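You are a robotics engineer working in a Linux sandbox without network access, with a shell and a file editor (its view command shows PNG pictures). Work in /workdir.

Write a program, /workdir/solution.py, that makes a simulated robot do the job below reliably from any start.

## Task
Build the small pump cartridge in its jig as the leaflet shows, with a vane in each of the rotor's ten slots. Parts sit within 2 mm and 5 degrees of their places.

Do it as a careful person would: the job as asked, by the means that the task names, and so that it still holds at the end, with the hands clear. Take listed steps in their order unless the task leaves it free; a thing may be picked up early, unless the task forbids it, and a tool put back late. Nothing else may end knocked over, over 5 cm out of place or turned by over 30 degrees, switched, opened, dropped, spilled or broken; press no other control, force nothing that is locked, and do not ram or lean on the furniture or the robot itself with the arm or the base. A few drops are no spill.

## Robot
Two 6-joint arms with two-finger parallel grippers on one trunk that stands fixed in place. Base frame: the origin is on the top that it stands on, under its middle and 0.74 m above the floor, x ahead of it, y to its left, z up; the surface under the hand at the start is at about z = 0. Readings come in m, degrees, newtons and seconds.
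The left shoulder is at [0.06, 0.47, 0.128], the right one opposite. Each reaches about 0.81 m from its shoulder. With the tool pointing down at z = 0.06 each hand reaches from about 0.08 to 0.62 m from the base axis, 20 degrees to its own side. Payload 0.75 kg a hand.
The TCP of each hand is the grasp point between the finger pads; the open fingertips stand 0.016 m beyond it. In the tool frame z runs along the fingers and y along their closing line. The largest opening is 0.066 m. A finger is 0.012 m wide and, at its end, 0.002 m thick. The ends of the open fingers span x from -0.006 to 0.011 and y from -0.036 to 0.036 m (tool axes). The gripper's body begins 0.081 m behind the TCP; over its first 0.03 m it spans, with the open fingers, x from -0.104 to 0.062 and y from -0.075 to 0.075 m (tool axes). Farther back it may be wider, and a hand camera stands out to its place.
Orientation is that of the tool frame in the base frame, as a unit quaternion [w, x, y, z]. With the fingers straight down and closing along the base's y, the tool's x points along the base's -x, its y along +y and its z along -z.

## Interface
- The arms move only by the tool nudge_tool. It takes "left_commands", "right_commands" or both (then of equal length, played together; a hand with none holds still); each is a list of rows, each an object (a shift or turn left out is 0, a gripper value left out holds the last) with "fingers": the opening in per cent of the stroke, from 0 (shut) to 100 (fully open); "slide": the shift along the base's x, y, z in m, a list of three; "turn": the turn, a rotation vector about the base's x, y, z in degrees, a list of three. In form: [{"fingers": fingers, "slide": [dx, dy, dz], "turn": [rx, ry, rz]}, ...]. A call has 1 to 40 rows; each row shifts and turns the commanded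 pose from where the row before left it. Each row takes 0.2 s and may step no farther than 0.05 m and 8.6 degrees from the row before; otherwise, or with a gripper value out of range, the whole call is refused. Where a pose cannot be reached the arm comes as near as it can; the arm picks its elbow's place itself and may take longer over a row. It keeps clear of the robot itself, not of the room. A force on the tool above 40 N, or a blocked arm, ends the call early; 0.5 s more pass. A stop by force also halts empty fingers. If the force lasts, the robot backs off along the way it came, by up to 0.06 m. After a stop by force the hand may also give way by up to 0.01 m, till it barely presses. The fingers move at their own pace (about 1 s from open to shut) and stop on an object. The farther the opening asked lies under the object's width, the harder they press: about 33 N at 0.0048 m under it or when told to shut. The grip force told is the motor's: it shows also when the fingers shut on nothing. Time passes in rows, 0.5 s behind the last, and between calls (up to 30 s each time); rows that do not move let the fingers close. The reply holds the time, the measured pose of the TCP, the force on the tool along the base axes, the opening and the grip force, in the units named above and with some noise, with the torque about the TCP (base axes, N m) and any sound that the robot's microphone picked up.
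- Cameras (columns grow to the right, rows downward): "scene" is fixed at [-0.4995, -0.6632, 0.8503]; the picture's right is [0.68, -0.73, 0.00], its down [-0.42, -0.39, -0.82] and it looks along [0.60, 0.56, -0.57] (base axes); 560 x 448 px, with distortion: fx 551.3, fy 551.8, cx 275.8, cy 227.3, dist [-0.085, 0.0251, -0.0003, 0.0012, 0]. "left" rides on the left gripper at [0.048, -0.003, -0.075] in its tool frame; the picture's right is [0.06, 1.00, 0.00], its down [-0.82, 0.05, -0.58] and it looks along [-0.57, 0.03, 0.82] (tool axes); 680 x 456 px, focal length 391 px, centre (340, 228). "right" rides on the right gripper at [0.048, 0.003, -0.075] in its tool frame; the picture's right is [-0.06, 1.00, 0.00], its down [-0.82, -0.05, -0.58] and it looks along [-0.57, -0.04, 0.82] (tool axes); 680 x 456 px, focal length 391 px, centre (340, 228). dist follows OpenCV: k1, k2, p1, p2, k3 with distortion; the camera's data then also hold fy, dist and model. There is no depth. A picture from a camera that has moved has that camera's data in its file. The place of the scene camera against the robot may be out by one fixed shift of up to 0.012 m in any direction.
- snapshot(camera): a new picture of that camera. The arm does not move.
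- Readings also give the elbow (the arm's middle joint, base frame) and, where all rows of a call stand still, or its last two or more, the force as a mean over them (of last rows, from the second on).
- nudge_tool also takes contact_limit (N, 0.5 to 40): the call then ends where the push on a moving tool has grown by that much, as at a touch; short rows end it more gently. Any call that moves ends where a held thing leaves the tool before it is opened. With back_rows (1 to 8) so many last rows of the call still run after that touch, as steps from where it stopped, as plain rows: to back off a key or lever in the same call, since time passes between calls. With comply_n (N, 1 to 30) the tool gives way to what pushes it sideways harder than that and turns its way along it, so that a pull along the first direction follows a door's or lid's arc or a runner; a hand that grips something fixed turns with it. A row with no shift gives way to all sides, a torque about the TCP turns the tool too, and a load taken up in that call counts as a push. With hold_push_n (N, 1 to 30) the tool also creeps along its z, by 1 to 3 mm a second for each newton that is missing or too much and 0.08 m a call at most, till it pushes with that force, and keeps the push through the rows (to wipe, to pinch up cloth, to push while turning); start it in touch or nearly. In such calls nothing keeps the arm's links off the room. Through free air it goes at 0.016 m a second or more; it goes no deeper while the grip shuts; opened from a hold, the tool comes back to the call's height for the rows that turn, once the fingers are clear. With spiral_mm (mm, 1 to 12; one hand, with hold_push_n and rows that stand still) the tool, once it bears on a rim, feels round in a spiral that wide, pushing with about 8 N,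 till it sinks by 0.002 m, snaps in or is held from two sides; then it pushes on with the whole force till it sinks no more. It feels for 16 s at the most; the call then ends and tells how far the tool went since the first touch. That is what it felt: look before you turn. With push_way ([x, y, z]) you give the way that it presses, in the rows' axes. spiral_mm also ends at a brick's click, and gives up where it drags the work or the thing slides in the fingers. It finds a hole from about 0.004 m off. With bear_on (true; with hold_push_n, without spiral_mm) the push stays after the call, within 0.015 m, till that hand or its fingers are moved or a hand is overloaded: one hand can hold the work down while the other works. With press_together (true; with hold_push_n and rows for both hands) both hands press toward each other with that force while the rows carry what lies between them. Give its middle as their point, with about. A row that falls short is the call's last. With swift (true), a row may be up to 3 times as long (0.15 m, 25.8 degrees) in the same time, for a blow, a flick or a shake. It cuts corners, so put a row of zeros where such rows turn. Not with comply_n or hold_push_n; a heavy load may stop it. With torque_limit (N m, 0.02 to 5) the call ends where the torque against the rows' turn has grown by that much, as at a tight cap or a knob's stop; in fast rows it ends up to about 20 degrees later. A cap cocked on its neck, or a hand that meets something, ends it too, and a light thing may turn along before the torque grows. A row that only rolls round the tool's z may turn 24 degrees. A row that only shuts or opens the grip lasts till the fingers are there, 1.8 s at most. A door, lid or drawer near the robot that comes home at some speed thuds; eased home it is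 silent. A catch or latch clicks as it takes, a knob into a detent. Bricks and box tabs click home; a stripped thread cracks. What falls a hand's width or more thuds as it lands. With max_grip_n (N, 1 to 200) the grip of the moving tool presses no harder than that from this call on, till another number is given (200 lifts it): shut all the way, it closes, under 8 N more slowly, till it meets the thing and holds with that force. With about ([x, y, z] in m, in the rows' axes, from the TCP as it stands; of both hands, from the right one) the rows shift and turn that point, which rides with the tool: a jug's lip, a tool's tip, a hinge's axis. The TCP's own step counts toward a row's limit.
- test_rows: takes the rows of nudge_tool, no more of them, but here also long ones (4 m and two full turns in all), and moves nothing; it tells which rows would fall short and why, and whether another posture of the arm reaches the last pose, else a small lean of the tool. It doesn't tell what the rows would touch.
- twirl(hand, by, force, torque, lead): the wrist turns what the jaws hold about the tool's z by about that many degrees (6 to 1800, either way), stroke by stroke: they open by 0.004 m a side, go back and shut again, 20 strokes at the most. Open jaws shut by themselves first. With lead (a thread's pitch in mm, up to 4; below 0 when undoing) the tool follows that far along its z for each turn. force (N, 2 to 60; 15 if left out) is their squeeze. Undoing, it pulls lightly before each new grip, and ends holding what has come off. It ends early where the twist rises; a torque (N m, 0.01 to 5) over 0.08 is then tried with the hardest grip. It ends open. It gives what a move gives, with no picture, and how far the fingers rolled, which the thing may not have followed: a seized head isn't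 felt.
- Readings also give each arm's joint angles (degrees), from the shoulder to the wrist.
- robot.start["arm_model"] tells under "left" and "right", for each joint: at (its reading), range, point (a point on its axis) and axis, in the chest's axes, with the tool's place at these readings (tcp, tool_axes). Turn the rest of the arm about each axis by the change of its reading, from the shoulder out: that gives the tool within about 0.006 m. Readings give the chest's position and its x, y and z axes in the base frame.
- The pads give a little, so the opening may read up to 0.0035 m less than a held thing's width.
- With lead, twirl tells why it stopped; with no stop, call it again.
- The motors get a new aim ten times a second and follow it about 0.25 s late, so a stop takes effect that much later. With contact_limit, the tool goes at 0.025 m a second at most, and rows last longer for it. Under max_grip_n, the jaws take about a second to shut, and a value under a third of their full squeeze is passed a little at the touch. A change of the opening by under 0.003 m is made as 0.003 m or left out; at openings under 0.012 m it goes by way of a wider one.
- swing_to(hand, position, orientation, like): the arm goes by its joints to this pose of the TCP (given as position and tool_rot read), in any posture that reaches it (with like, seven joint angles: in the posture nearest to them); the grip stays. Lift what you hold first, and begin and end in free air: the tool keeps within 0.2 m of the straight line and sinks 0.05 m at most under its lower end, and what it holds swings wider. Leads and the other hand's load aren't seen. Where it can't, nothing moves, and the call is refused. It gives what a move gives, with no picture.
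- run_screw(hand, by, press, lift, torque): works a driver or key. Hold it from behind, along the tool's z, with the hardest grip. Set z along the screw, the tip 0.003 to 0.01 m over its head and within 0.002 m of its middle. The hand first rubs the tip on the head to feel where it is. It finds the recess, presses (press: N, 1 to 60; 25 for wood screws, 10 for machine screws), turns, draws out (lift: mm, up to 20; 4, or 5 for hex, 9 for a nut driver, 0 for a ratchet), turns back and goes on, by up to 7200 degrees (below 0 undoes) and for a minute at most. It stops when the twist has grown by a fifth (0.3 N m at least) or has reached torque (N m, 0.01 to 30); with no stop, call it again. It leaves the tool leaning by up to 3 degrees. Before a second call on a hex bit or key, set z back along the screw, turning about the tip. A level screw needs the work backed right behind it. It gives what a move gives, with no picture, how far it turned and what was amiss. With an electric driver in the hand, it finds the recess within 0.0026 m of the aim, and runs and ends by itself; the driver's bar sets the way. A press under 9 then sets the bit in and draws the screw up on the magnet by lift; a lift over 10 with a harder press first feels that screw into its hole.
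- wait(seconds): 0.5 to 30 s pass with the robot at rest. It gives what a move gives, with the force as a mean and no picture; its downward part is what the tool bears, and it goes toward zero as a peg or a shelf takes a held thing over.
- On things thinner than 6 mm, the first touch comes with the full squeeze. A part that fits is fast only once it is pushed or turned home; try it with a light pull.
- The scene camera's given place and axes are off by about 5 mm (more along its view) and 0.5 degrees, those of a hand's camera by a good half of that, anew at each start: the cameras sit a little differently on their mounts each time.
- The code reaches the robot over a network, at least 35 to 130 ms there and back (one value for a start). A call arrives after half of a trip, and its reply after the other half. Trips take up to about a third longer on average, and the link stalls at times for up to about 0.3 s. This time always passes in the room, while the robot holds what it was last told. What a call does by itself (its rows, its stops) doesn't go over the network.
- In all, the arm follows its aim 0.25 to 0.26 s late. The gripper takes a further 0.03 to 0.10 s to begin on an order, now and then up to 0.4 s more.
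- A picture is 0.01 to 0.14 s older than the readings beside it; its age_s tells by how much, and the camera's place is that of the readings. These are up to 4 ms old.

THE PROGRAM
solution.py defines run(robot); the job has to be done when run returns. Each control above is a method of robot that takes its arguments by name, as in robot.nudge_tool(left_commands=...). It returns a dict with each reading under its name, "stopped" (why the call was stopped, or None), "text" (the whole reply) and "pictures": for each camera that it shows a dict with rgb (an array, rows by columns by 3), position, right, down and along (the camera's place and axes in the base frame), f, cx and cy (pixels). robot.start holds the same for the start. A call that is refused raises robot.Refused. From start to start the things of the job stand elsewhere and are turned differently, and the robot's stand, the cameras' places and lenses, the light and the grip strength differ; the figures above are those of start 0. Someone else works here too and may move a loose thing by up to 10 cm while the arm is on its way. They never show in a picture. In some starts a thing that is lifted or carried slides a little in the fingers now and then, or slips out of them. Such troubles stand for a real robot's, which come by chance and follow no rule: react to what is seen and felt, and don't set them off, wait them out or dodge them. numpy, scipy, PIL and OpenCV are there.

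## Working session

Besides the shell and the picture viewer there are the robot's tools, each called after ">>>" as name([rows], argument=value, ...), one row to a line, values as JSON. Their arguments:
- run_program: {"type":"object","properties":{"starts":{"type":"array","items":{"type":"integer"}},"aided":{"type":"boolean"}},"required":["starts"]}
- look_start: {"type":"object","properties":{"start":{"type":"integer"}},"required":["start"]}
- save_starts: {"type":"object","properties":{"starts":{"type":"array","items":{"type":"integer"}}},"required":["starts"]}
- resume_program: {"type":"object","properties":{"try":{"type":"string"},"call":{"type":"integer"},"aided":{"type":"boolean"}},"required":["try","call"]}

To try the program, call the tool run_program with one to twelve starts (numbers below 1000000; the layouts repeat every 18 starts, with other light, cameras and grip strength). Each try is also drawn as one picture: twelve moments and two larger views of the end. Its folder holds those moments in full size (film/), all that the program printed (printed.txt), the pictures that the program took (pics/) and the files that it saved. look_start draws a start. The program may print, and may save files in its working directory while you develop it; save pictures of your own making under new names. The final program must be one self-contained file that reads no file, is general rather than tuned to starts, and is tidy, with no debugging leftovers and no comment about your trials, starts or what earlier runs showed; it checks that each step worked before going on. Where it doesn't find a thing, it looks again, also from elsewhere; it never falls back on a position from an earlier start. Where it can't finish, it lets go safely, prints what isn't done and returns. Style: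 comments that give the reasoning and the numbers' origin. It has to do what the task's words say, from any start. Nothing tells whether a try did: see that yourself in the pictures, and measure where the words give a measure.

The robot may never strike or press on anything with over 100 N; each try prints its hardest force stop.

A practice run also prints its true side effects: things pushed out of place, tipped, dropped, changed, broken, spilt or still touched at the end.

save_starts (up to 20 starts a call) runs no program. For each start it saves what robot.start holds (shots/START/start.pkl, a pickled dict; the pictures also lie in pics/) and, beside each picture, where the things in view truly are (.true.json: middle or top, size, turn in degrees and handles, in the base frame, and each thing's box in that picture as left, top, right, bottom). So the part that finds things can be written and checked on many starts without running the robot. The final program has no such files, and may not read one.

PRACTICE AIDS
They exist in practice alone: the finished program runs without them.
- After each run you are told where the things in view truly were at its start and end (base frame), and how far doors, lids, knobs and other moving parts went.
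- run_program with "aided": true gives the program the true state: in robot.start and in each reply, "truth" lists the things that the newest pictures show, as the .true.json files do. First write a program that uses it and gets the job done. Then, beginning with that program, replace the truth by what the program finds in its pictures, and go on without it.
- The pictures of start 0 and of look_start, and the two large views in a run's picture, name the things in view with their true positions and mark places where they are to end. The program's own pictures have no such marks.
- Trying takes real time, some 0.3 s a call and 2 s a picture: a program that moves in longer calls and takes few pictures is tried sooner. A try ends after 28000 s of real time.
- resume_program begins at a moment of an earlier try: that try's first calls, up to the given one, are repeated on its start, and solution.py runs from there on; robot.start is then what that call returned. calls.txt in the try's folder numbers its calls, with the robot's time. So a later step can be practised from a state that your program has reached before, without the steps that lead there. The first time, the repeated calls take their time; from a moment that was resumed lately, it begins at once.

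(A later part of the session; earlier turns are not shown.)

```bash
cd /workdir; cat src/e_bench.py src/f_parts.py | grep -v '#D$'
```

```text
# ---------------------------------------------------------------- keeping track of the bench

ROUGH = [20, 20, 10, 4, 4, 10]      # slack of a fit before the arm is calibrated
LEVEL = [20, 20, 5, 0.7, 0.7, 10]   # and after, for a thing that stands on the bench
GOOD = 0.55                         # true fits score 0.5 to 0.9; wrong ones that a wide search turns up, 0.5 at most
FAIR = 0.42                         # where a thing is expected and missing, the fit scores under 0.3
AWKWARD, FAR = 80.0, 300.0          # costs from which on a thing is hard to reach, and out of reach
STEEP, OBLIQUE = (10, -10, -28), (-10, -28)   # the tool's leans for looking, the best first
# Spots to look at, likely ones first; a picture from 330 mm shows about 130 mm round each.
SURVEY = {"left": [(260, 120), (260, 300), (110, 160), (390, 150), (390, 320), (110, 340), (260, 470), (400, 470)],
          "right": [(240, -100), (380, -50), (130, -150), (140, 0), (260, -250), (390, -250), (110, -320)]}
# What the gripper has to keep clear of: half sizes of a box, the radius of a rim round it, its top.
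BULK = {"jig": (0, 0, 46, PIN_TOP), "rotor": (0, 0, 31, BODY), "ring": (0, 0, 46, BODY),
        "cover": (0, 0, 46, BOSS_TOP), "block": (24, 62, 0, 38), "mast": (0, 0, 40, 500),
        "left base": (0, 0, 60, 180), "right base": (0, 0, 60, 180)}


class Bench:
    """Knows where things were last seen, and finds them again."""

    def __init__(self, robot):
        self.arms = [Arm(robot, "left"), Arm(robot, "right")]
        self.places = {f"{arm.side} base": at_height(pose(arm.chain.shoulder), 0) for arm in self.arms}
        self.places["mast"] = np.eye(4)
        self.active = None

    def park(self, arm):
        arm.play([])
        arm.travel(pose([250, 390 * arm.sign, 240], pointing_down(0)))

    def use(self, arm):
        """Sends the other arm out of the way."""
        if self.active is not arm:
            self.park(next(other for other in self.arms if other is not arm))
            self.active = arm
            if arm.jig is not None:
                self.places["jig"] = arm.jig
            arm.play([])

    def gaps(self, points, ignoring):
        """For each thing, how near it is to the nearest of the points."""
        for name, place in self.places.items():
            if name not in ignoring:
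                *half, rim, top = BULK[name]
                local = apply(inv(place), points)
                beside = np.linalg.norm(np.maximum(abs(local[:, :2]) - half, 0), axis=1) - rim
                yield np.maximum(beside, local[:, 2] - top).min()

    def crowding(self, goal, opening, ignoring=()):
        """A cost for how near the gripper comes to things: 0 from 15 mm on, 60 at a touch.
        The leaflet leans back at the far side of the bench, so reaching there costs too."""
        hull = apply(goal, gripper_hull(opening))
        return (sum(4 * max(0, 15 - gap) + 20 * max(0, -gap) for gap in self.gaps(hull, ignoring))
                + 4 * max(0, 15 - apply(goal, GRIPPER_BODY)[:, 2].min())
                + 0.5 * max(0, (hull[:, 0] - 0.5 * hull[:, 2]).max() - 370))

    def cost(self, arm, goal, opening=STROKE, ignoring=()):
        """How awkward a pose is, for the joints and for want of room."""
        return arm.strain(goal) + self.crowding(goal, opening, ignoring)

    def look_at(self, arm, point, distance, earlier=(), leans=STEEP):
        """A view of a point from a convenient pose, as unlike the earlier views as may be; or None."""
        options = []
        for lean, yaw in product(leans, range(0, 360, 30)):
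            T = arm.aimed_at(point, distance, yaw, lean)
            apart = [norm(twist_to(T, view.tool) * [1, 1, 1, 0.5, 0.5, 0.5]) for view in earlier]
            cost = self.cost(arm, T)
            if cost < 70:
                options.append((cost + 0.2 * abs(lean - leans[0]) - 0.3 * min(apart + [120]), T))
        if not options:
            return None
        self.use(arm)
        try:
            arm.travel(min(options, key=lambda option: option[0])[1], opening=STROKE)
        except Trouble:
            return None
        return arm.look()

    def views_of(self, arm, point, distances, leans=STEEP):
        """Views of a point, one after another as they are asked for, each from elsewhere."""
        views = []
        for distance in distances:
            view = self.look_at(arm, point, distance, views, leans)
            if view is not None:
                views.append(view)
                yield view

    def spot(self, view, shape, near, radius, slack, cell):
        """Notes a thing's place if the view shows most of it, standing within radius of a point.
        Ring, cover and plate share their outline and holes, so it must also fit better than those."""
        sighting = view.find(shape, level((*near[:2], 0), 0), radius, slack, count=4, cell=cell)
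        if sighting.score < GOOD or sighting.seen < 0.45 * len(shape.edges):
            return False
        if shape is RING or shape is COVER:
            for twin in (JIG, COVER if shape is RING else RING):
                if view.find(twin, at_height(upright(sighting.pose), 0), 50, slack, cell=cell).score > sighting.score:
                    return False
        self.places[shape.name] = sighting.pose if slack is LEVEL else upright(sighting.pose)
        return True

    def survey(self, shapes):
        """Looks over the bench, spot by spot, until all the shapes are found; then once more, from
        nearer and from other sides."""
        missing, earlier = list(shapes), []
        arms = sorted(self.arms, key=lambda arm: arm is not (self.active or self.arms[0]))
        for distance in (330, 270):
            for arm in arms:
                for x, y in SURVEY[arm.side]:
                    view = self.look_at(arm, np.array([x, y, 20.0]), distance, earlier if distance < 300 else ())
                    if view is not None:
                        earlier.append(view)
                        missing = [shape for shape in missing if not self.spot(view, shape, (x, y), 220, ROUGH, 2.0)]
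                    if not missing:
                        return
        raise Trouble("cannot find the " + ", ".join(shape.name for shape in missing))

    def locate(self, arm, shape, others=()):
        """Looks for a thing round its last place, as it may have been moved, or have fallen onto
        the others; then everywhere."""
        last = self.places[shape.name][:3, 3] * [1, 1, 0]
        for view in self.views_of(arm, last + UP * shape.faces[-1], (220, 300, 260)):
            if self.spot(view, shape, last, 130, LEVEL, 1.5):
                return
            if others:
                sighting = view.find_askew(shape, last, 110, range(0, 85, 14), others)
                if sighting.score > GOOD:
                    self.places[shape.name] = sighting.pose
                    return
        self.survey([shape])

    def calibrate(self, arm, shape):
        """Looks at the jig from several sides to find the arm's joint offsets."""
        records = []
        for view in self.views_of(arm, apply(self.places["jig"], UP * shape.faces[-1]), (230, 200, 190, 200, 160)):
            sighting = best_of(shape, [view.find(shape, raised(upright(self.places["jig"]), height), 60, ROUGH, 12,
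                                                 count=2, cell=1.5, reaches=reaches)
                                       for height, reaches in ((0, NARROW), (-6, WIDE), (6, WIDE))])
            if sighting.score > FAIR:
                records.append((arm.reading, arm.angles, inv(view.tool) @ sighting.pose))
                self.places["jig"] = arm.calibrate_joints(records)
        if len(records) < 3:
            raise Trouble(f"the {arm.side} camera does not show the jig well")
        arm.jig = self.places["jig"]


# ---------------------------------------------------------------- putting one thing into another

PUSH = 7.0      # how far the command goes below a rim; the arm presses with about 1 N for each mm
HOVER = 35.0    # height of the fingertips above a thing for the last look before it is gripped
IN_HAND = [2, 2, 2, 3, 3, 3]
# The pins' chamfers catch a hole from 1.2 mm off, so spots 1.5 mm apart leave no gap.
SPOTS = [np.zeros(2)] + [polar(1.5, angle)[:2] for angle in range(0, 360, 60)]


def grasp_at(point, depth, yaw, lean):
    """The tool pose that has the pads reach depth below a point on a thing's top."""
    axes = pointing_down(yaw, lean)
    return pose(point - UP * depth / 2 - axes @ (FINGERTIP - UP * depth / 2), axes)


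def reach_for(arm, goal, back, tolerance):
    """Brings the open fingers down on both sides of a thing, from the shift back."""
    arm.come_down(pose(back) @ goal, 0.9)
    arm.come_down(goal, tolerance, tries=4)
    if arm.pose[2, 3] > goal[2, 3] + 3:
        arm.shunned.append(goal)
        raise Trouble("the fingers do not get down beside it")


def see_held(view, shape, held):
    """A held thing's pose in the tool frame. It may have slid along the pads or turned between them.
    In a weak grip the ring pries them apart: it droops, or a pin under it tips it up."""
    side = np.sign(held[1, 3])
    best = Sighting(None, 0.0, 0)
    for droop, down, turn in product((0, 7, -7) if shape is RING else (0,), (0, 4, 8), (0, 8, -8, 16, -16)):
        slid = raised(view.tool @ pose(axes=rot([side * droop, turn, 0])) @ held, -down)
        best = max(best, view.fit(shape, slid, IN_HAND, reaches=WIDE), key=lambda s: s.score)
        if best.score > GOOD:
            break
    if best.score < FAIR:
        raise Trouble("it does not sit in the fingers as it should")
    return inv(view.tool) @ best.pose


def touch_down(arm, goal):
    """Lines up just above the pose at which a held thing meets its hole, and pushes lightly past it."""
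    arm.come_down(raised(goal, 3), 0.6)
    arm.creep(twist_to(arm.pose, raised(goal, -PUSH)), step=1.5)


def feel_in(arm, rim, held, depth):
    """Lowers a held part to the pose rim, where it meets the pins or the shaft, and on to a depth.
    Each move scatters by about 0.6 mm, so where it stays on them it is slid round under a light push."""
    touch_down(arm, rim @ inv(held))
    command = -PUSH
    for spot in np.repeat(SPOTS, 3, axis=0):
        miss = apply(rim, (*spot, 0)) - (arm.pose @ held)[:3, 3]
        if miss[2] > depth:
            break
        way = np.r_[miss[:2] * min(1.0, 1.5 / norm(miss[:2])), 0, 0, 0, 0] * (norm(miss[:2]) > 0.35)
        way += arm.slack(way)
        way[2] = min(0.0, -miss[2] - PUSH - command)
        command += way[2]
        count = int(max(norm(way[:2]) / 0.6, -way[2] / 1.5)) + 1
        arm.play([way / count] * count)


def has_entered(T):
    """Whether a part, posed against the rim, is below it at both pins. Heights are good to 2 mm."""
    return apply(T, [(x, y, 0) for x, y in PIN_HOLES])[:, 2].max() < -3.5


def sink(arm, height, push=2 * PUSH, command=np.inf):
    """Lets the tool down to a height, or until it bears on something with about push newtons, and
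    returns how far it stays above. A slight rocking keeps a close fit from wedging."""
    command = min(command, arm.pose[2, 3])
    for attempt in range(8):
        left = arm.pose[2, 3] - height
        way = min(left, push, command - arm.pose[2, 3] + push)
        if left < 1 or way < 1:
            break
        count = int(way / 1.5) + 1
        rocking = [np.r_[0, 0, 0, polar(0.6 * (attempt > 1), 90 * row)] for row in range(4 * (count // 4))]
        rocking += [np.zeros(6)] * (count % 4)
        arm.play([np.r_[-UP * way / count, 0, 0, 0] + rock for rock in rocking])
        command -= way
    return arm.pose[2, 3] - height


def swivel(arm, frame, turn):
    """Turns the hand about a frame's upright axis. Friction holds it back, so that takes several goes."""
    goal = frame @ level((0, 0, 0), turn) @ inv(frame) @ arm.pose
    for _ in range(5):
        arm.creep(twist_to(arm.pose, goal) * [1, 1, 0, 0, 0, 1], step=1.5)
        if abs(twist_to(arm.pose, goal)[5]) < 0.5:
            break


# ---------------------------------------------------------------- rotor, ring and cover

# built: how it looks in its place; top, width: of what is gripped; depth: how far the fingertips
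# reach below that top; opening: of the fingers before; seat: the height of its underside when built
# in; entry: the height at which it first meets the jig; release: how far above its seat it is let
# go (the finger in the ring's bore cannot pass the rotor); reach: how far out an arm can lift it
Part = namedtuple("Part", "shape built top width depth opening seat entry release reach")
PARTS = {"rotor": Part(ROTOR, ROTOR, BODY, 62.0, 18.0, STROKE, PLATE_TOP, SHAFT_TOP - 2, -0.5, 520.0),
         "ring": Part(RING, FILLED_RING, BODY, 12.9, 16.0, 30.0, PLATE_TOP, PIN_TOP, 18.0, 487.0),
         "cover": Part(COVER, COVER, BOSS_TOP, 36.6, 11.0, 52.0, STACK_TOP, PIN_TOP, -0.5, 530.0)}
# turn: of the part on the plate; clearing: where it is set down instead, to be taken anew from there
Plan = namedtuple("Plan", "cost arm grasp turn clearing", defaults=(np.inf, None, None, None, None))
CLEARINGS = [np.array([x, y, 0.0]) for x, y in product(range(140, 341, 40), range(-320, 321, 40))]


def grasps_for(part, steepest):
    """Ways to hold a part, in its own frame. Rotor and boss are held across; the ring is too wide
    for that and is held by its wall. The tool may lean about the line along which it closes."""
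    leans = [0] + [sign * lean for lean in (10, 18, 25, 32, 40, 48, 55, 62) if lean <= steepest for sign in (1, -1)]
    for lean, yaw in product(leans, range(0, 360, 15)):
        if part.shape is not RING:
            yield grasp_at(UP * part.top, part.depth, yaw, lean), 0.5 * abs(lean)
            continue
        for side in (-90, 90):
            way = polar(1, yaw + side)
            wall = (RING_RADIUS + cam_radius(yaw + side)) / 2
            yield grasp_at(UP * part.top + way * wall, part.depth, yaw, lean), 0.5 * abs(lean) + 6 * abs(way[0])


class Builder(Bench):
    """Puts the large parts on the plate."""

    def __init__(self, robot):
        super().__init__(robot)
        self.built = {}     # name: the part's shape and its pose on the plate

    def stack(self, without=()):
        """The plate with what is built on it."""
        return combined([(PLATE, np.eye(4))] + [body for name, body in self.built.items() if name not in without])

    def ready(self, arm):
        self.use(arm)
        if arm.jig is None:
            self.calibrate(arm, self.stack() if self.built else JIG)

    def see_jig(self, view, others=(), loaded=False):
        """Renews the jig's place from a view, if that shows it well. The rotor may have turned, so
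        it is left out as soon as the ring gives enough edges. Past a large part too little of the
        jig shows to tell its distance, so its height and tilt are then taken as known."""
        shape, jig = self.stack(["rotor"] if "ring" in self.built else []), upright(self.active.jig)
        slack = [3, 3, 0.15, 0.15, 0.15, 0.7] if loaded else [5, 5, 4, 0.7, 0.7, 1.5]
        if len(view.outline(shape, jig, others)[0]) < 60:
            return False
        sighting = view.fit(shape, jig, slack, others, WIDE)
        if sighting.score < GOOD:
            sighting = max(sighting, view.find(shape, jig, 20, slack, 7 if loaded else 16, others, count=3),
                           key=lambda s: s.score)
        if sighting.score < FAIR or sighting.seen < 50:
            return False
        self.places["jig"] = sighting.pose
        if not loaded:
            self.active.jig = sighting.pose
        return True

    def lifting_cost(self, arm, part, tool, ignoring=()):
        """How awkward it is to hold a part at a pose of the tool, and to lift it from there."""
        ignoring = [part.shape.name, *ignoring]
        cost = self.cost(arm, tool, part.opening, ignoring)
        if cost < np.inf:
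            cost += arm.strain(at_height(tool, TRAVEL_HEIGHT), part.reach)
            cost += self.crowding(backed(tool, part.depth + HOVER), part.opening, ignoring) / 2
        return cost

    def plan_direct(self, part, place):
        """The best arm, grasp and turn for taking a part from a place to the jig. The ring's lean
        stays small enough for the camera to see its top while it is held."""
        best, jig = Plan(), self.places["jig"]
        for arm in self.arms:
            if norm(place[:2, 3] - arm.chain.shoulder[:2]) > 700:
                continue
            for grasp, cost in grasps_for(part, 32 if part.shape is RING else 48):
                cost += (arm is not self.active) * 5
                if cost < best.cost:
                    cost += self.lifting_cost(arm, part, place @ grasp)
                for turn in np.arange(90 if part.shape is ROTOR else 0, 450, part.shape.period):
                    if cost >= best.cost:
                        break
                    goal = jig @ level(UP * part.seat, turn) @ grasp
                    if part.shape is ROTOR and abs((inv(jig) @ goal)[0, 1]) > 0.6:
                        continue    # the fingers would come down on the pins
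                    total = cost + self.lifting_cost(arm, part, goal, ["jig"])
                    if total < best.cost:
                        best = Plan(total, arm, grasp, turn)
        return best

    def plan_detour(self, part, place):
        """The best way of taking a part from a place to a clear one, from which an arm can bring it to the jig."""
        def effort(arm, point, ignoring=()):
            return min(self.lifting_cost(arm, part, grasp_at(point + UP * part.top, 0, yaw, -20), ignoring)
                       for yaw in range(0, 360, 45))
        # A ring that hangs on a pin comes free only if it is taken at its low side.
        ways = [(cost + 8 * place[2, :2] @ grasp[:2, 3] + self.lifting_cost(arm, part, place @ grasp), arm, grasp)
                for arm in self.arms if norm(place[:2, 3] - arm.chain.shoulder[:2]) < 750
                for grasp, cost in grasps_for(part, 62)]
        cost, arm, grasp = min(ways, key=lambda way: way[0], default=Plan()[:3])
        builders = [(effort(other, apply(self.places["jig"], UP * part.seat), ["jig"]), other) for other in self.arms]
        best = Plan()
        for point in CLEARINGS:
            # 95 mm keep the part clear of the jig's foot and the block's corners too.
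            if cost < np.inf and min(self.gaps([point], [part.shape.name])) > 95:
                onward = min((at_jig + effort(other, point) for at_jig, other in builders if at_jig < FAR), default=FAR)
                for turn in (0, -30, 30, -60, 60):
                    clearing = level(point + UP * self.places["jig"][2, 3], yaw_of(place) + turn)
                    total = cost + (self.lifting_cost(arm, part, clearing @ grasp) + onward) / 5
                    if total < best.cost:
                        best = Plan(total, arm, grasp, None, clearing)
        return best

    def plan(self, part):
        """Straight to the jig; from a very awkward place, or from where it lies askew on the jig,
        by way of a handier one."""
        place = self.places[part.shape.name]
        if place[2, 3] > JIG_TOP:
            return self.plan_detour(part, place)
        direct = self.plan_direct(part, place)
        detour = self.plan_detour(part, place) if direct.cost > AWKWARD else Plan()
        if detour.arm and max(detour.cost, self.plan_direct(part, detour.clearing).cost) < direct.cost - 15:
            return detour
        return direct

    def take(self, part):
        """Finds a part and grips it. Returns the plan and the part's pose in the tool frame."""
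        shape = part.shape
        arm = self.plan(part).arm or self.active
        self.ready(arm)
        self.locate(arm, shape, [(self.stack(), self.places["jig"])])
        plan = self.plan(part)
        arm = plan.arm
        if arm is None:
            raise Trouble("it is out of reach")
        self.ready(arm)
        view = arm.look_from(backed(self.places[shape.name] @ plan.grasp, part.depth + HOVER), part.opening)
        sighting = view.find(shape, self.places[shape.name], 15, ROUGH, 5, [(self.stack(), self.places["jig"])])
        if sighting.score < FAIR:
            raise Trouble("it is no longer where it was")
        reach_for(arm, sighting.pose @ plan.grasp, sighting.pose[:3, 2] * (part.depth + 5), 1.5)
        arm.take_hold(part.width)
        return plan, inv(arm.pose) @ sighting.pose

    def put(self, part, plan, held):
        """Carries the held part to the jig and lowers it to its seat."""
        arm, shape = plan.arm, part.shape

        def seat(height):
            return self.places["jig"] @ level(UP * height, plan.turn)

        def blindness(T):
            """The part hides the jig from right above it, so the jig is first seen from beside."""
            seen = view.foreseen(T).outline(self.stack(), self.places["jig"], [(shape, T @ held)])[0]
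            return (self.cost(arm, T, ignoring=[shape.name]) + arm.strain(T, part.reach) - min(len(seen), 200) / 2
                    + 0.5 * norm(((T @ held) - seat(0))[:2, 3]))

        def look():
            nonlocal held
            view = arm.look()
            held = see_held(view, shape, held)
            return self.see_jig(view, [(shape, view.tool @ held)], loaded=True)

        def goes_in():
            """It may give way in the fingers, so only a look tells whether it has followed the hand down."""
            nonlocal held
            feel_in(arm, seat(part.entry), held, min(10.0, 0.7 * (part.entry - part.seat)))
            held = see_held(arm.look(), shape, held)
            if has_entered(inv(seat(part.entry)) @ arm.pose @ held):
                return True
            # Lifted as it is, a part that hangs askew on one pin would lock; so it is set level on the way.
            arm.creep(twist_to(arm.pose, seat(part.entry + 12) @ inv(held)), step=1.5)
            return False
        view = arm.look()
        asides = sorted((nudged(seat(PIN_TOP + 25) @ inv(held), np.r_[polar(far, angle), 0, 0, 0])
                         for far in (45, 70, 100) for angle in range(0, 360, 30)), key=blindness)
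        arm.lift(45)
        for aside in asides[:5]:
            try:
                arm.travel(aside)
                seen = look()
                arm.go(seat(PIN_TOP + 22) @ inv(held), speed=15)
                arm.come_down(seat(part.entry + 10) @ inv(held), 1.5, tries=2)
                if (look() or seen) and goes_in():
                    # Pushed at one side, the ring may bind on the pins; let go, it slides on by itself.
                    sink(arm, (seat(part.seat + part.release) @ inv(held))[2, 3], PUSH if shape is RING else 2 * PUSH)
                    return
            except Halt:
                arm.play([])
            arm.lift(PIN_TOP + 20 - (arm.pose @ held)[2, 3])
        raise Trouble("it does not go in")

    def press(self, arm, point, height):
        """Pushes down with the shut fingertips from above a point until they are at a height."""
        goal = min((grasp_at(point, 0, yaw, lean) for lean in (0, -20) for yaw in range(0, 360, 30)),
                   key=lambda T: self.cost(arm, T, 0, ["jig"]))
        arm.travel(raised(goal, 25), opening=0.0)
        arm.come_down(raised(goal, 4), 1.0)
        sink(arm, goal[2, 3] + height - point[2])
        arm.lift(45)

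    def sits(self, part):
        """Looks whether a part sits in its place. One that hangs on the way there is pressed down."""
        arm, name, presses = self.active, part.shape.name, 0
        self.ready(arm)
        for view in self.views_of(arm, apply(arm.jig, UP * STACK_TOP), (170, 190, 170, 210)):
            jig = upright(arm.jig)
            sighting = best_of(part.built, [
                view.find(part.built, jig @ pose(UP * height), 8, [3, 3, 5, 2, 2, 10],
                          18 if part.shape is ROTOR else 7, [(self.stack(), jig)])
                for height in np.arange(part.seat, part.entry + 1, 7)])
            if sighting.score < FAIR:
                continue
            found = inv(jig) @ sighting.pose
            if found[2, 3] < part.seat + 3 and tilt_of(found) < 4:
                self.built[name] = part.built, level(UP * part.seat, yaw_of(found) if part.shape is ROTOR else 0)
                self.see_jig(view)
                return True
            if presses == 2 or not has_entered(raised(found, -part.entry)):
                break
            radius = {"rotor": 16, "ring": 40, "cover": 14}[name]
            point = max(apply(sighting.pose, [[0, y, part.top] for y in (-radius, radius)]), key=lambda p: p[2])
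            self.press(arm, point, jig[2, 3] + part.seat + part.top - 3)
            presses += 1
        return False

    def set_down(self, arm, goal, push=2 * PUSH):
        """Sets a held thing down at a pose of the tool, or failing that where the hand is."""
        try:
            arm.travel(raised(goal, 30))
            arm.come_down(raised(goal, 15), 0.6)
        finally:
            if arm.holding:
                while arm.pose[2, 3] > goal[2, 3] + 30 and sink(arm, arm.pose[2, 3] - 25) < 10:
                    pass
                sink(arm, goal[2, 3] - 2, push)

    def attempt(self, part):
        """One go at bringing a part to the jig. Its place is noted wherever it leaves the hand."""
        plan, held = self.take(part)
        arm, source = plan.arm, plan.arm.pose
        try:
            if plan.clearing is None:
                self.put(part, plan, held)
            else:
                arm.lift(45)
                self.set_down(arm, plan.clearing @ plan.grasp)
        except Trouble:
            if arm.holding:
                arm.shunned.append(source)
                self.set_down(arm, source)
            raise
        finally:
            self.places[part.shape.name] = at_height(upright(arm.pose @ held), 0)

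    def build_in(self, name):
        """Goes on until the part is seen in its place; even one that has slipped may have got there."""
        for _ in range(12):
            with tolerating(f"The {name}"):
                self.attempt(PARTS[name])
            with tolerating(f"The {name}"):
                self.active.let_go(45)
                if norm((self.places[name] - self.places["jig"])[:2, 3]) < 80 and self.sits(PARTS[name]):
                    del self.places[name]
                    return
                self.ready(self.active)   # a part that missed its place may have taken the plate round
                any(map(self.see_jig, self.views_of(self.active, apply(self.active.jig, UP * PLATE_TOP), (200, 220))))
        raise Trouble(f"the {name} could not be built in")

    def turn_stack(self, arm, turn):
        """Turns the plate with all that is on it, by the cover's boss."""
        cover = PARTS["cover"]
        grasps = [(pose(UP * cover.seat) @ grasp, cost) for grasp, cost in grasps_for(cover, 48)]
        grasp = min(grasps, key=lambda pair: pair[1] + self.cost(arm, arm.jig @ pair[0], cover.opening, ["jig"]))[0]
        self.see_jig(arm.look_from(backed(arm.jig @ grasp, cover.depth + HOVER), cover.opening))
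        reach_for(arm, arm.jig @ grasp, UP * (cover.depth + 5), 1.0)
        arm.take_hold(cover.width)
        swivel(arm, arm.jig, turn)
        arm.jig = self.places["jig"] = arm.jig @ level((0, 0, 0), turn)

    def square_up(self):
        """The plate turns freely in its jig, and a part that goes onto the pins may take it round
        by some degrees. From 2 degrees on it is turned back."""
        arm = self.active
        for view in self.views_of(arm, apply(arm.jig, UP * PLATE_TOP), (200, 220) * 4):
            if not self.see_jig(view):
                continue
            foot = view.find(FOOT, arm.jig, 3, [1, 1, 1, 0.3, 0.3, 10], 45, [(self.stack(), arm.jig)])
            if foot.score > FAIR and foot.seen >= 30:
                turn = yaw_of(inv(arm.jig) @ foot.pose)
                if abs(turn) < 2:
                    return
                with tolerating("The plate"):
                    self.turn_stack(arm, turn)
                arm.let_go(45)
        raise Trouble("the plate is not seen to stand square in its jig")
```

```bash
cd /workdir; cat src/g_vanes.py | grep -v '#D$'
```

```text
# ---------------------------------------------------------------- the vanes
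# Every vane goes in at the same side of the ring, where the cam leaves the most room and the
# slot lies in the arm's own plane, so that the shoulder's and elbow's errors run along the slot.
# The vane then serves as a handle to turn the next slot there.

VANE_GRIP = 8.0                    # how far the pads reach down a vane
VANE_OPENING = 16.0
SLOT_HOME = 25.6                   # radius of a vane's middle at the slot's foot
TIP_IN = 2.0                       # a vane comes to stand where its lower end is, so that end leads by this angle
SLOTS = np.arange(10) * SLOT_PITCH
ALL_POCKETS = range(len(POCKETS))
# Its camera sees a held vane along the pads, and so cannot tell whether it has turned between them.
# Where it does not go in, its end is taken to lie off by these amounts in turn; a slot has 4 mm to spare.
GUESSES = (0, 0, -2.5, 2.5, 0, -5.5, 5.5, -2.5, 2.5, -8.5, 8.5)
# Leaning back, the camera sees under the fingers and the arm reaches farther; the best first.
LEANS = (-22, -15, -28, -34, -41, -47, -8, 0)
# way: in which the rotor is turned; costs: of bringing a vane there, for each pocket
Station = namedtuple("Station", "arm bearing way costs")
# number, side: the pocket, and from where it is approached; slot: its bearing on the rotor;
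# facing: the vane's bearing against the slot's; turn: of the rotor afterwards
Move = namedtuple("Move", "cost number side lean slot facing turn")


def vane_grasp(lean):
    return grasp_at(UP * BODY, VANE_GRIP, 0, lean)


def aim_radius(angle):
    """Where a vane's middle goes in at a bearing in the jig: halfway from the slot's foot to the cam's chamfer."""
    return (SLOT_FOOT + cam_radius(angle) + 0.4) / 2


def in_slot(frame, slot, radius, height, facing, tilt=0.0):
    """A vane's pose at a slot's bearing. Facing 180, its x points inward and the camera stays outside."""
    return frame @ level(polar(radius, slot, height), slot) @ pose(axes=rot([0, tilt, 0]) @ rot(UP * facing))


def as_gripped(arm, grasp, seen):
    """A vane's pose in the tool frame. The pads set its plane; only its place and turn in that
    plane are as they were seen."""
    offset = twist_to(np.eye(4), grasp @ inv(arm.pose) @ seen)
    return inv(grasp) @ nudged(np.eye(4), offset * [1, 0, 1, 0, 1, 0])


def feed(arm, shape, held, mouth, see, deepest=BODY, short=2.5):
    """Lowers a held vane into an opening until the fingertips are 5 mm above it; let go, it slides
    the rest. mouth() is the pose in which it meets the opening, and see(view, others) renews that.
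    The push is too light to turn it between the pads, so it has gone in if the hand gets down,
    or stays no more than short above. Returns its pose in the tool frame and how deep it is."""
    for guess in GUESSES:
        hover = raised(mouth(), 10) @ inv(held)
        if norm(twist_to(arm.pose, hover)) > 20:
            arm.travel(raised(hover, 12))
        arm.come_down(hover, 2.0, tries=2)
        view = arm.look()
        vane = view.fit(shape, view.tool @ held, [0.03, 0.4, 0.03, 0.7, 0.05, 0.5])
        seen = inv(view.tool) @ vane.pose if vane.score > FAIR else held
        if see(view, [(shape, view.tool @ seen)]):
            seen = seen @ pose([guess, 0, 0])
            goal = mouth() @ inv(seen)
            depth = min(deepest, apply(goal, gripper_hull(0))[:, 2].min() - mouth()[2, 3] - 5)
            touch_down(arm, goal)
            if sink(arm, goal[2, 3] - depth, PUSH, goal[2, 3] - PUSH) < short:
                return seen, depth
        arm.lift(14 + (mouth() - arm.pose @ held)[2, 3])
    raise Trouble("it does not go in")


def slot_is_filled(view, rotor, slot):
    """An empty slot has under 0.7 of the brightness of the rotor's top beside it, a vane's end
    over 1.0. None if the view does not show the slot."""
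    inside = apply(rotor, [polar(radius, slot, BODY) for radius in np.arange(25, 29.1, 0.5)])
    beside = apply(rotor, [polar(radius, slot + off, BODY) for radius in (24, 26, 28) for off in (-14, 14)])
    if not view.unhidden(np.vstack([inside, beside]), [(PLATE, rotor @ pose(-UP * PLATE_TOP))]).all():
        return None
    inside, beside = (np.median(view.colours(view.project(points)[None]).mean(2)) for points in (inside, beside))
    return inside > 0.8 * beside


class VaneFitter(Builder):
    """Also brings the vanes from their block into the rotor's slots."""

    def __init__(self, robot):
        super().__init__(robot)
        self.stock = set(ALL_POCKETS)   # the pockets that hold a vane
        self.empty = list(SLOTS)        # bearings of the empty slots, on the rotor

    @property
    def rotor(self):
        return self.places["jig"] @ self.built["rotor"][1]

    @property
    def turned(self):
        return yaw_of(self.built["rotor"][1])

    @property
    def turn_due(self):
        """The least turn after which the rotor stands as the leaflet draws it: a slot on the cam's long axis."""
        return wrap(90 - self.turned, SLOT_PITCH)

    def in_pocket(self, number, side=0):
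        return self.places["block"] @ level(POCKETS[number], side)

    def over_pocket(self, number, side, lean):
        """The tool's pose for the last look at a vane; from a little behind, its faces show."""
        return raised(backed(self.in_pocket(number, side) @ pose([-10, 0, 0]) @ vane_grasp(lean), HOVER - 15), 15)

    # ------------------------------------------------------------ taking stock

    def see_rotor(self, view, others=()):
        """Renews the jig's place, the rotor's turn on the shaft and its place within its bore's play."""
        if not self.see_jig(view, others):
            return False
        jig = self.places["jig"]
        expected, others = jig @ level(UP * PLATE_TOP, self.turned), [(self.stack(["rotor"]), jig), *others]
        sighting = best_of(ROTOR, [view.fit(ROTOR, expected, [0.5, 0.5, 0.5, 0.4, 0.4, 3], others),
                                   view.find(ROTOR, expected, 2, [0.5, 0.5, 0.5, 0.4, 0.4, 10], others=others)])
        if sighting.score > FAIR:
            self.built["rotor"] = ROTOR, inv(jig) @ sighting.pose
        return sighting.score > FAIR

    def see_block(self, view, others=()):
        """Renews the block's place, if the view shows it about where it was."""
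        others = [(VANE, self.in_pocket(number)) for number in self.stock] + list(others)
        sighting = view.find(BLOCK, upright(self.places["block"]), 15, LEVEL, 4, others)
        if sighting.score < GOOD or sighting.seen < 60:
            return False
        self.places["block"] = sighting.pose
        return True

    def see_vane(self, view, number, side=0):
        """The vane in a pocket. It has play there, and may lean towards either face by 5 degrees."""
        return max((view.fit(VANE, self.in_pocket(number, side) @ pose(axes=rot([lean, 0, 0])),
                             [0.7, 0.7, 0.3, 0.5, 0.5, 2], [(BLOCK, self.places["block"])], (4, 3, 2, 2))
                    for lean in (0, -4, 4)), key=lambda s: s.score)

    def count_slots(self, arm):
        """Looks from above which of the ten slots are empty."""
        self.ready(arm)
        votes = {slot: [] for slot in SLOTS}
        for view in self.views_of(arm, apply(self.places["jig"], UP * STACK_TOP), (150, 160, 170, 180)):
            if self.see_rotor(view):
                for slot in SLOTS:
                    votes[slot] += [vote for vote in [slot_is_filled(view, self.rotor, slot)] if vote is not None]
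            if all(abs(2 * sum(vote) - len(vote)) >= 2 for vote in votes.values()):
                break
        if not all(votes.values()):
            raise Trouble("the rotor's slots cannot be made out")
        self.empty = [slot for slot in SLOTS if np.mean(votes[slot]) <= 0.5]

    def count_pockets(self, arm):
        """Finds the block and looks which pockets hold a vane. From over 20 degrees off the vertical,
        a full pocket scores 0.38 at the least and an empty one at the most; in doubt, the count stays."""
        self.locate(arm, BLOCK)
        unknown = set(ALL_POCKETS)
        for view in self.views_of(arm, apply(self.places["block"], UP * BLOCK_TOP), (200, 220, 200), OBLIQUE):
            if self.see_block(view):
                for number in sorted(unknown):
                    vane = self.see_vane(view, number)
                    oblique = unit((view.camera - vane.pose)[:3, 3])[2] < np.cos(np.radians(20))
                    if oblique and vane.seen >= 60 and not 0.3 < vane.score < FAIR:
                        unknown.remove(number)
                        self.stock = self.stock | {number} if vane.score > 0.3 else self.stock - {number}
            if not unknown:
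                break

    # ------------------------------------------------------------ planning

    def pocket_cost(self, arm, number, lean):
        """How awkward it is to take a vane, and the side from which it is best done."""
        def cost(side):
            goal = self.in_pocket(number, side) @ vane_grasp(lean)
            return (self.cost(arm, goal, VANE_OPENING, ["block"]) + arm.strain(raised(goal, 50))
                    + self.cost(arm, self.over_pocket(number, side, lean), VANE_OPENING, ["block"]) / 2)
        return min((cost(side), side) for side in (0, 180))

    def slot_cost(self, arm, there, turn, lean, facing=180):
        """How awkward it is to put a vane in at a bearing in the jig, and to turn the rotor with it."""
        jig = self.places["jig"]
        entry = in_slot(jig, there, aim_radius(there), STACK_TOP + 20, facing) @ vane_grasp(lean)
        end = in_slot(jig, there + turn, SLOT_HOME, STACK_TOP - 10, facing, TIP_IN) @ vane_grasp(lean)
        cost = sum(self.cost(arm, T, VANE_OPENING, ["jig"]) for T in (entry, end))
        if cost == np.inf or abs(arm.angles_at(entry) - arm.angles_at(end)).max() > 130:
            return np.inf   # a nearly straight wrist would whirl round in the turn
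        askew = wrap(yaw_of(jig) + there - bearing(arm.chain.shoulder - jig[:3, 3]), 180)
        return cost + 0.3 * (abs(askew) + abs(wrap(there - 90, 180)) + abs(lean - LEANS[0])) + 30 * (facing == 0)

    def choose_station(self):
        """The arm, bearing and way that suit the remaining vanes and the empty slots best.
        Anticlockwise is preferred, as the fitted vanes then stay at their slots' feet."""
        options, empty = [], np.array(self.empty) + self.turned
        for arm in self.arms:
            pockets = np.array([[self.pocket_cost(arm, number, lean)[0] for lean in LEANS] for number in ALL_POCKETS])
            if pockets.min() > FAR:
                continue
            first = min(self.slot_cost(arm, there, 0, lean, facing)
                        for there, lean, facing in product(empty, LEANS, (180, 0)))
            for side, off, way in product((-90, 90), range(-30, 31, 10), (-1, 1)):
                costs = (pockets + [self.slot_cost(arm, side + off, way * SLOT_PITCH, lean) for lean in LEANS]).min(1)
                if max(first, costs.min()) < FAR:
                    total = (np.minimum(costs[list(self.stock or ALL_POCKETS)], 2 * AWKWARD).mean() + 25 * (way < 0)
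                             + max(0, first - AWKWARD / 2) + 0.3 * abs(wrap(empty - side - off)).min())
                    options.append((total, Station(arm, side + off, way, costs)))
        if not options:
            raise Trouble("no arm reaches both the vanes and the jig")
        return min(options, key=lambda option: option[0])[1]

    def choose_move(self, station):
        """The easiest way of bringing a vane into an empty slot: best into one at the station, and
        with the turn that brings the next one there or, at last, the rotor to its place."""
        arm, best = station.arm, Move(FAR, *[None] * 6)
        pockets = {lean: min((*self.pocket_cost(arm, number, lean), number) for number in self.stock) for lean in LEANS}
        to_station = {slot: wrap(station.bearing - self.turned - slot) for slot in self.empty}
        for slot in sorted(self.empty, key=lambda slot: abs(to_station[slot])):
            turns = [turn for other, turn in to_station.items() if other != slot] or self.turn_due + SLOTS - 180
            wanted = min(turns, key=lambda turn: abs(turn - 0.7 * station.way * SLOT_PITCH))
            wanted = np.clip(wanted, -1.5 * SLOT_PITCH, 1.5 * SLOT_PITCH)
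            for lean, facing, turn in product(LEANS, (180, 0), (wanted, 0)):
                cost, side, number = pockets[lean]
                cost += 0.6 * abs(to_station[slot]) + 2 * abs(wanted - turn)
                if cost < best.cost:
                    cost += self.slot_cost(arm, slot + self.turned, turn, lean, facing)
                if cost < best.cost:
                    best = Move(cost, number, side, lean, slot, facing, turn)
        if best.number is None:
            raise Trouble("one of them is out of reach")
        return best

    # ------------------------------------------------------------ one vane

    def take_vane(self, arm, number, side, lean):
        """Grips the vane in a pocket and returns its pose in the tool frame."""
        grasp = vane_grasp(lean)
        view = arm.look_from(self.over_pocket(number, side, lean), VANE_OPENING)
        if not self.see_block(view):
            raise Trouble("the block is no longer where it was")
        self.stock.remove(number)
        vane, pocket = self.see_vane(view, number, side), self.in_pocket(number, side)
        if vane.score < FAIR:
            raise Trouble("its pocket is empty")
        standing = nudged(pocket, twist_to(pocket, vane.pose) * [1, 1, 1, 0, 0, 1])   # as the pads will set it up
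        reach_for(arm, standing @ grasp, UP * (VANE_GRIP + 5), 0.8)
        arm.take_hold(VANE_THICKNESS)
        return as_gripped(arm, grasp, standing)

    def pocket(self, arm, shape, held, number, side):
        """Stands a held vane in a pocket."""
        feed(arm, shape, held, lambda: raised(self.in_pocket(number, side), POCKET_DEPTH),
             self.see_block, deepest=POCKET_DEPTH, short=5.5)
        arm.let_go(30)
        self.stock.add(number)

    def relay(self, station):
        """Moves vanes into handier pockets, with either arm, where that is easier than bringing
        them straight to the station. Returns whether it moved any."""
        def easiest(arm, number):
            return min((taking + placing + station.costs[pocket], lean, side, pocket, pocket_side)
                       for lean in LEANS for taking, side in [self.pocket_cost(arm, number, lean)]
                       for pocket in set(ALL_POCKETS) - self.stock
                       for placing, pocket_side in [self.pocket_cost(arm, pocket, lean)])
        before = set(self.stock)
        for number in sorted(self.stock, key=lambda number: -station.costs[number])[:len(POCKETS) - len(self.stock)]:
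            arm = min(self.arms, key=lambda arm: easiest(arm, number))
            if easiest(arm, number)[0] >= min(FAR, station.costs[number]):
                continue
            if arm is not self.active:
                self.ready(arm)
                self.locate(arm, BLOCK)
            _, lean, side, pocket, pocket_side = easiest(arm, number)
            held = self.take_vane(arm, number, side, lean)
            arm.lift(45)
            self.pocket(arm, VANE, held, pocket, pocket_side)
        return self.stock != before

    def turn_rotor(self, arm, move, held, depth):
        """Leads the vane round, and inward to its slot's foot so that it stays off the cam."""
        def tool_at(turn, radius, tilt):
            return in_slot(self.rotor, move.slot + turn, radius, BODY - depth, move.facing, tilt) @ inv(held)
        start, end = (0, aim_radius(move.slot + self.turned), 0), (move.turn, SLOT_HOME, TIP_IN)
        poses = list(starmap(tool_at, np.linspace(start, end, 13)))
        arm.follow(poses)
        # Far out, the joints' play may lift the hand on the way; 7 mm in the slot are enough to guide the vane.
        if sink(arm, poses[-1][2, 3] + 3, PUSH) + 3 > depth - 7:
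            arm.shunned.append(poses[-1])
            raise Trouble("it has come out of its slot")
        # Friction keeps the arm about 2 mm short of its command.
        arm.creep(twist_to(arm.pose, tool_at(move.turn, SLOT_HOME - 2, TIP_IN)) * [1, 1, 0, 0, 0, 1], step=1.5)
        self.built["rotor"] = ROTOR, self.built["rotor"][1] @ level((0, 0, 0), move.turn)

    def trim_rotor(self, arm, held):
        """A turn by a vane misses by about 1.5 degrees; the last one is checked while the vane is still held."""
        for _ in range(3):
            view = arm.look()
            if not self.see_rotor(view, [(VANE, view.tool @ held)]) or not 2 < abs(self.turn_due) < 9:
                return
            swivel(arm, self.rotor, self.turn_due)

    def fit_vane(self, arm, move):
        """Brings a vane from its pocket into a slot, turns the rotor on with it, and looks whether it is in."""
        def mouth():
            return in_slot(self.rotor, move.slot, aim_radius(move.slot + self.turned), BODY, move.facing)
        held = self.take_vane(arm, move.number, move.side, move.lean)
        try:
            arm.lift(45)
            held, depth = feed(arm, VANE, held, mouth, self.see_rotor)
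            with arm.eased_afterwards():
                self.turn_rotor(arm, move, held, depth)
                if len(self.empty) == 1:
                    self.trim_rotor(arm, held)
        except Trouble:
            if arm.holding:
                self.pocket(arm, VANE, held, move.number, move.side)
            raise
        arm.let_go(30)
        self.empty.remove(move.slot)
        left, view = len(self.empty), arm.look()
        # All slots look alike, so only the neighbours tell that the rotor has not turned by one more or less.
        if not (self.see_rotor(view) and all(slot_is_filled(view, self.rotor, slot) == (slot not in self.empty)
                                             for slot in SLOTS if abs(wrap(slot - move.slot)) <= SLOT_PITCH)):
            self.count_slots(arm)
        if len(self.empty) > left:
            raise Trouble("it has not ended up in its slot")
```

```bash
cd /workdir; cat src/h_strays.py src/i_run.py | grep -v '#D$'
```

```text
# ---------------------------------------------------------------- a vane that has fallen
# It lies flat and can only be taken by its edges. Taken near one end with the hand leaning far
# back, it hangs upright once the hand has tipped forward by a right angle; it is then stood in a
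# pocket. Where there is no room for leaning, it is first taken from above and laid somewhere clear.

EDGE_OPENING = 20.0
ON_END = pose([BODY / 2, 0, VANE_THICKNESS / 2], rot([0, -90, 0]))   # EDGEWISE's frame in that of LYING
ROOMY = 40.0                               # up to this cost, the gripper passes everything by 5 mm or more
ON_ITS_BED = [10, 10, 0.1, 0.3, 0.1, 10]   # so small a thing tells its distance badly, so its height is taken as known


def edge_grasp(lean, along):
    """Has the pads' lowest corner that far along a lying vane, on what it lies on."""
    axes = pointing_down(0, lean)
    return pose([along, 0, 0] - axes @ (FINGERTIP + [5, 0, 0]), axes)


FLAT_GRASP = edge_grasp(-45, -10)


def both_ends(lying):
    return lying, lying @ level((0, 0, 0), 180)


def is_solid(points, bodies):
    return np.any([shape.solid(apply(inv(T), points)) for shape, T in bodies], axis=0)


def is_vane(view, sighting, score):
    """The block's corners and pockets also fit a lying vane's outline, but they are deep blue."""
    if sighting.score < score or sighting.seen < 50:
        return False
    face = apply(sighting.pose, [[x, 0, VANE_THICKNESS] for x in range(-14, 15, 2)])
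    colour = np.median(view.colours(view.project(face)[None])[0], axis=0)
    return colour.min() > 0.62 * colour.max()   # steel has over 0.8, the block under 0.5


class Assembler(VaneFitter):
    """Also picks up fallen vanes, and sees to it that every slot ends up filled."""

    def bodies(self):
        jig = self.places["jig"]
        return [(self.stack(), jig), (FOOT, jig), (BLOCK, self.places["block"]),
                *((VANE, self.in_pocket(number)) for number in self.stock)]

    def strays_in(self, view, point):
        """What looks like a lying vane, on the stack, the jig's foot, the block or the bench; the likeliest first."""
        jig, block, others = upright(self.places["jig"]), upright(self.places["block"]), self.bodies()
        bench = level((*point[:2], jig[2, 3]), 0)
        beds = (raised(jig, STACK_TOP), 46), (raised(jig, JIG_TOP), 80), (raised(block, BLOCK_TOP), 80), (bench, 170)
        sightings = [view.fit(LYING, guess, ON_ITS_BED, others) for bed, radius in beds
                     for _, guess in view.search(LYING, bed, radius, np.arange(0, 180, 6), 4, 1.0)
                     if (bed is bench or is_solid(apply(guess, -2 * UP), others)) and has_room(LYING, guess, others)]
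        return sorted((s for s in sightings if is_vane(view, s, FAIR)), key=lambda s: -s.score)

    def find_stray(self, points):
        """The pose of a vane that lies near one of the points, or None. So small an outline also fits
        on other things, so it has to show again in a close view from elsewhere."""
        for point in points:
            arm = min(self.arms, key=lambda arm: norm((point - arm.chain.shoulder)[:2]) - 150 * (arm is self.active))
            self.ready(arm)
            for view in self.views_of(arm, point, (220, 250)):
                for sighting in self.strays_in(view, point)[:2]:
                    close = self.look_at(arm, sighting.pose[:3, 3], 160, [view])
                    if close is not None:
                        sighting = close.find(LYING, upright(sighting.pose), 8, ON_ITS_BED, 8, self.bodies())
                        if is_vane(close, sighting, GOOD):
                            return upright(sighting.pose)
        return None

    def pick_up(self, arm, lying, grasp):
        """Takes a lying vane with the fingertips resting lightly beside it. Returns its pose in the tool frame."""
        def seen(view, near, radius):
            sighting = view.find(LYING, near, radius, ON_ITS_BED, 8, self.bodies(), count=3)
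            if sighting.score < FAIR:
                raise Trouble("it is no longer where it was")
            return upright(sighting.pose)
        jig = self.places["jig"]
        self.ready(arm)
        lying = pose((self.places["jig"] - jig)[:3, 3]) @ lying   # if the other arm found it: the two see things apart
        lying = seen(arm.look_from(backed(lying @ pose([-10, 0, 0]) @ grasp, HOVER), EDGE_OPENING), lying, 30)
        for tries_left in (2, 1, 0):
            arm.come_down(raised(lying @ grasp, 12), 1.5)
            touch_down(arm, lying @ grasp)
            # A leaning hand presses with up to 3 N for each mm; that is eased, or the fingers could not shut.
            arm.play([np.r_[UP * max(0, arm.force[2] - 14) / 3, 0, 0, 0]])
            # The fingertips now rest on its bed, which tells its true height.
            lying = seen(arm.look(), raised(lying, (arm.pose - lying @ grasp)[2, 3]), 10)
            if norm((arm.pose - lying @ grasp)[:2, 3]) < 3 or not tries_left:
                break
            arm.lift(16)
        arm.take_hold(VANE_WIDTH)
        held = as_gripped(arm, grasp, lying)
        arm.lift(45)
        return held

    def move_clear(self, lying, stander):
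        """Lays a vane where the arm that is to stand it up has room to lean, and returns that place."""
        def awkwardness(arm, end, grasp):
            tips = apply(end @ grasp, list(product((-3, 3, 10), (-14, -10, 10, 14), (8, 13))))
            blocked = is_solid(tips, self.bodies()).sum()
            return self.cost(arm, end @ grasp, EDGE_OPENING, ["jig", "block"]) + 20 * blocked
        grasps = [edge_grasp(lean, along) for lean, along in product((0, -20), (-5, -14, 4))]
        arm, lying, grasp = min(product(self.arms, both_ends(lying), grasps), key=lambda way: awkwardness(*way))
        spots = [(cost + self.cost(arm, end @ grasp, EDGE_OPENING) + 0.02 * norm((end - lying)[:3, 3]), end)
                 for spot in starmap(level, product(CLEARINGS, range(0, 360, 45)))
                 for cost in [self.cost(stander, spot @ FLAT_GRASP)] if cost < ROOMY / 2 for end in both_ends(spot)]
        cost, spot = min(spots, key=lambda pair: pair[0], default=(np.inf, None))
        if cost > ROOMY:
            raise Trouble("there is no clear place for it within reach")
        self.pick_up(arm, lying, grasp)
        self.set_down(arm, raised(spot, arm.jig[2, 3]) @ grasp, PUSH)
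        arm.let_go(40)
        return spot[:3, 3]

    def tipped_cost(self, arm, number, side):
        """How awkward it is to stand a vane that is held by its edges in a pocket."""
        goal = self.in_pocket(number, side) @ inv(ON_END) @ FLAT_GRASP
        return self.cost(arm, goal, EDGE_OPENING, ["block"]) + arm.strain(raised(goal, 50))

    def rescue(self, lying):
        """Brings a lying vane back into the block. While no free pocket is within reach, it is only laid clear."""
        arm, number, side = min(product(self.arms, set(ALL_POCKETS) - self.stock, (-90, 90)),
                                key=lambda way: self.tipped_cost(*way))
        if self.tipped_cost(arm, number, side) > ROOMY:
            self.move_clear(lying, self.active)
            return
        for _ in range(3):
            end = min(both_ends(lying), key=lambda end: self.cost(arm, end @ FLAT_GRASP, EDGE_OPENING))
            if self.cost(arm, end @ FLAT_GRASP, EDGE_OPENING) < ROOMY:
                self.pocket(arm, EDGEWISE, self.pick_up(arm, end, FLAT_GRASP) @ ON_END, number, side)
                return
            lying = self.find_stray([self.move_clear(lying, arm)])
            if lying is None:
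                break
        raise Trouble("it does not lie as it was laid")

    def gather(self, points):
        """Counts the pockets anew. If a vane is missing, looks for it round the points and takes
        it back. Returns False if it stays missing."""
        self.count_pockets(self.active)
        if len(self.stock) >= len(self.empty):
            return True
        lying = self.find_stray(points)
        if lying is not None:
            self.rescue(lying)
        return lying is not None

    def fill_slots(self):
        """Fits the vanes that stand in the block."""
        station = self.choose_station()
        for _ in range(2):   # the arms see things a little apart, so the choice is made again with the arm's own view
            arm = station.arm
            self.ready(arm)
            self.count_pockets(arm)
            station = self.choose_station()
            if station.arm is arm:
                break
        self.ready(station.arm)
        while self.empty and self.stock:
            if station.costs[list(self.stock)].min() > AWKWARD and self.relay(station):
                return
            self.fit_vane(station.arm, self.choose_move(station))

    def fit_vanes(self):
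        """Goes on until all ten slots are seen to be filled."""
        everywhere = [np.array([x, y, 0.0]) for x, y in SURVEY["right"] + SURVEY["left"]]
        mishaps, counts = [], []
        while counts.count(len(self.empty)) < 8:   # so many rounds without headway
            counts.append(len(self.empty))
            with tolerating("The vanes"):
                if mishaps:
                    self.gather(mishaps)
                self.count_slots(self.active)
                if not self.empty:
                    return
                if not self.stock and not self.gather(everywhere):
                    break
                self.fill_slots()
                mishaps = []
                continue
            mishaps = [self.active.pose[:3, 3] * [1, 1, 0]]
            with tolerating("The vanes"):
                if self.active.holding:
                    sink(self.active, self.active.pose[2, 3] - 20, PUSH)
                self.active.let_go(40)
        raise Trouble(f"{len(self.empty)} of the slots could not be filled")


# ---------------------------------------------------------------- the job

def run(robot):
    """The leaflet's steps in their order; its first, the plate, is in the jig already."""
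    cell = Assembler(robot)
    steps = [("finding the parts", lambda: cell.survey([JIG, ROTOR, RING, COVER, BLOCK])),
             ("the rotor", lambda: cell.build_in("rotor")),
             ("the cam ring", lambda: cell.build_in("ring")),
             ("the vanes", cell.fit_vanes),
             ("the cover", lambda: cell.build_in("cover")),
             ("setting the plate square", cell.square_up)]
    try:
        while steps:
            steps[0][1]()
            del steps[0]
        print("The pump cartridge is built.")
    except Trouble as trouble:
        print(f"Not done: {', '.join(name for name, _ in steps)}, as {trouble}.")
    for arm in cell.arms:
        with tolerating(f"Not done: drawing the {arm.side} hand back"):
            cell.park(arm)
```

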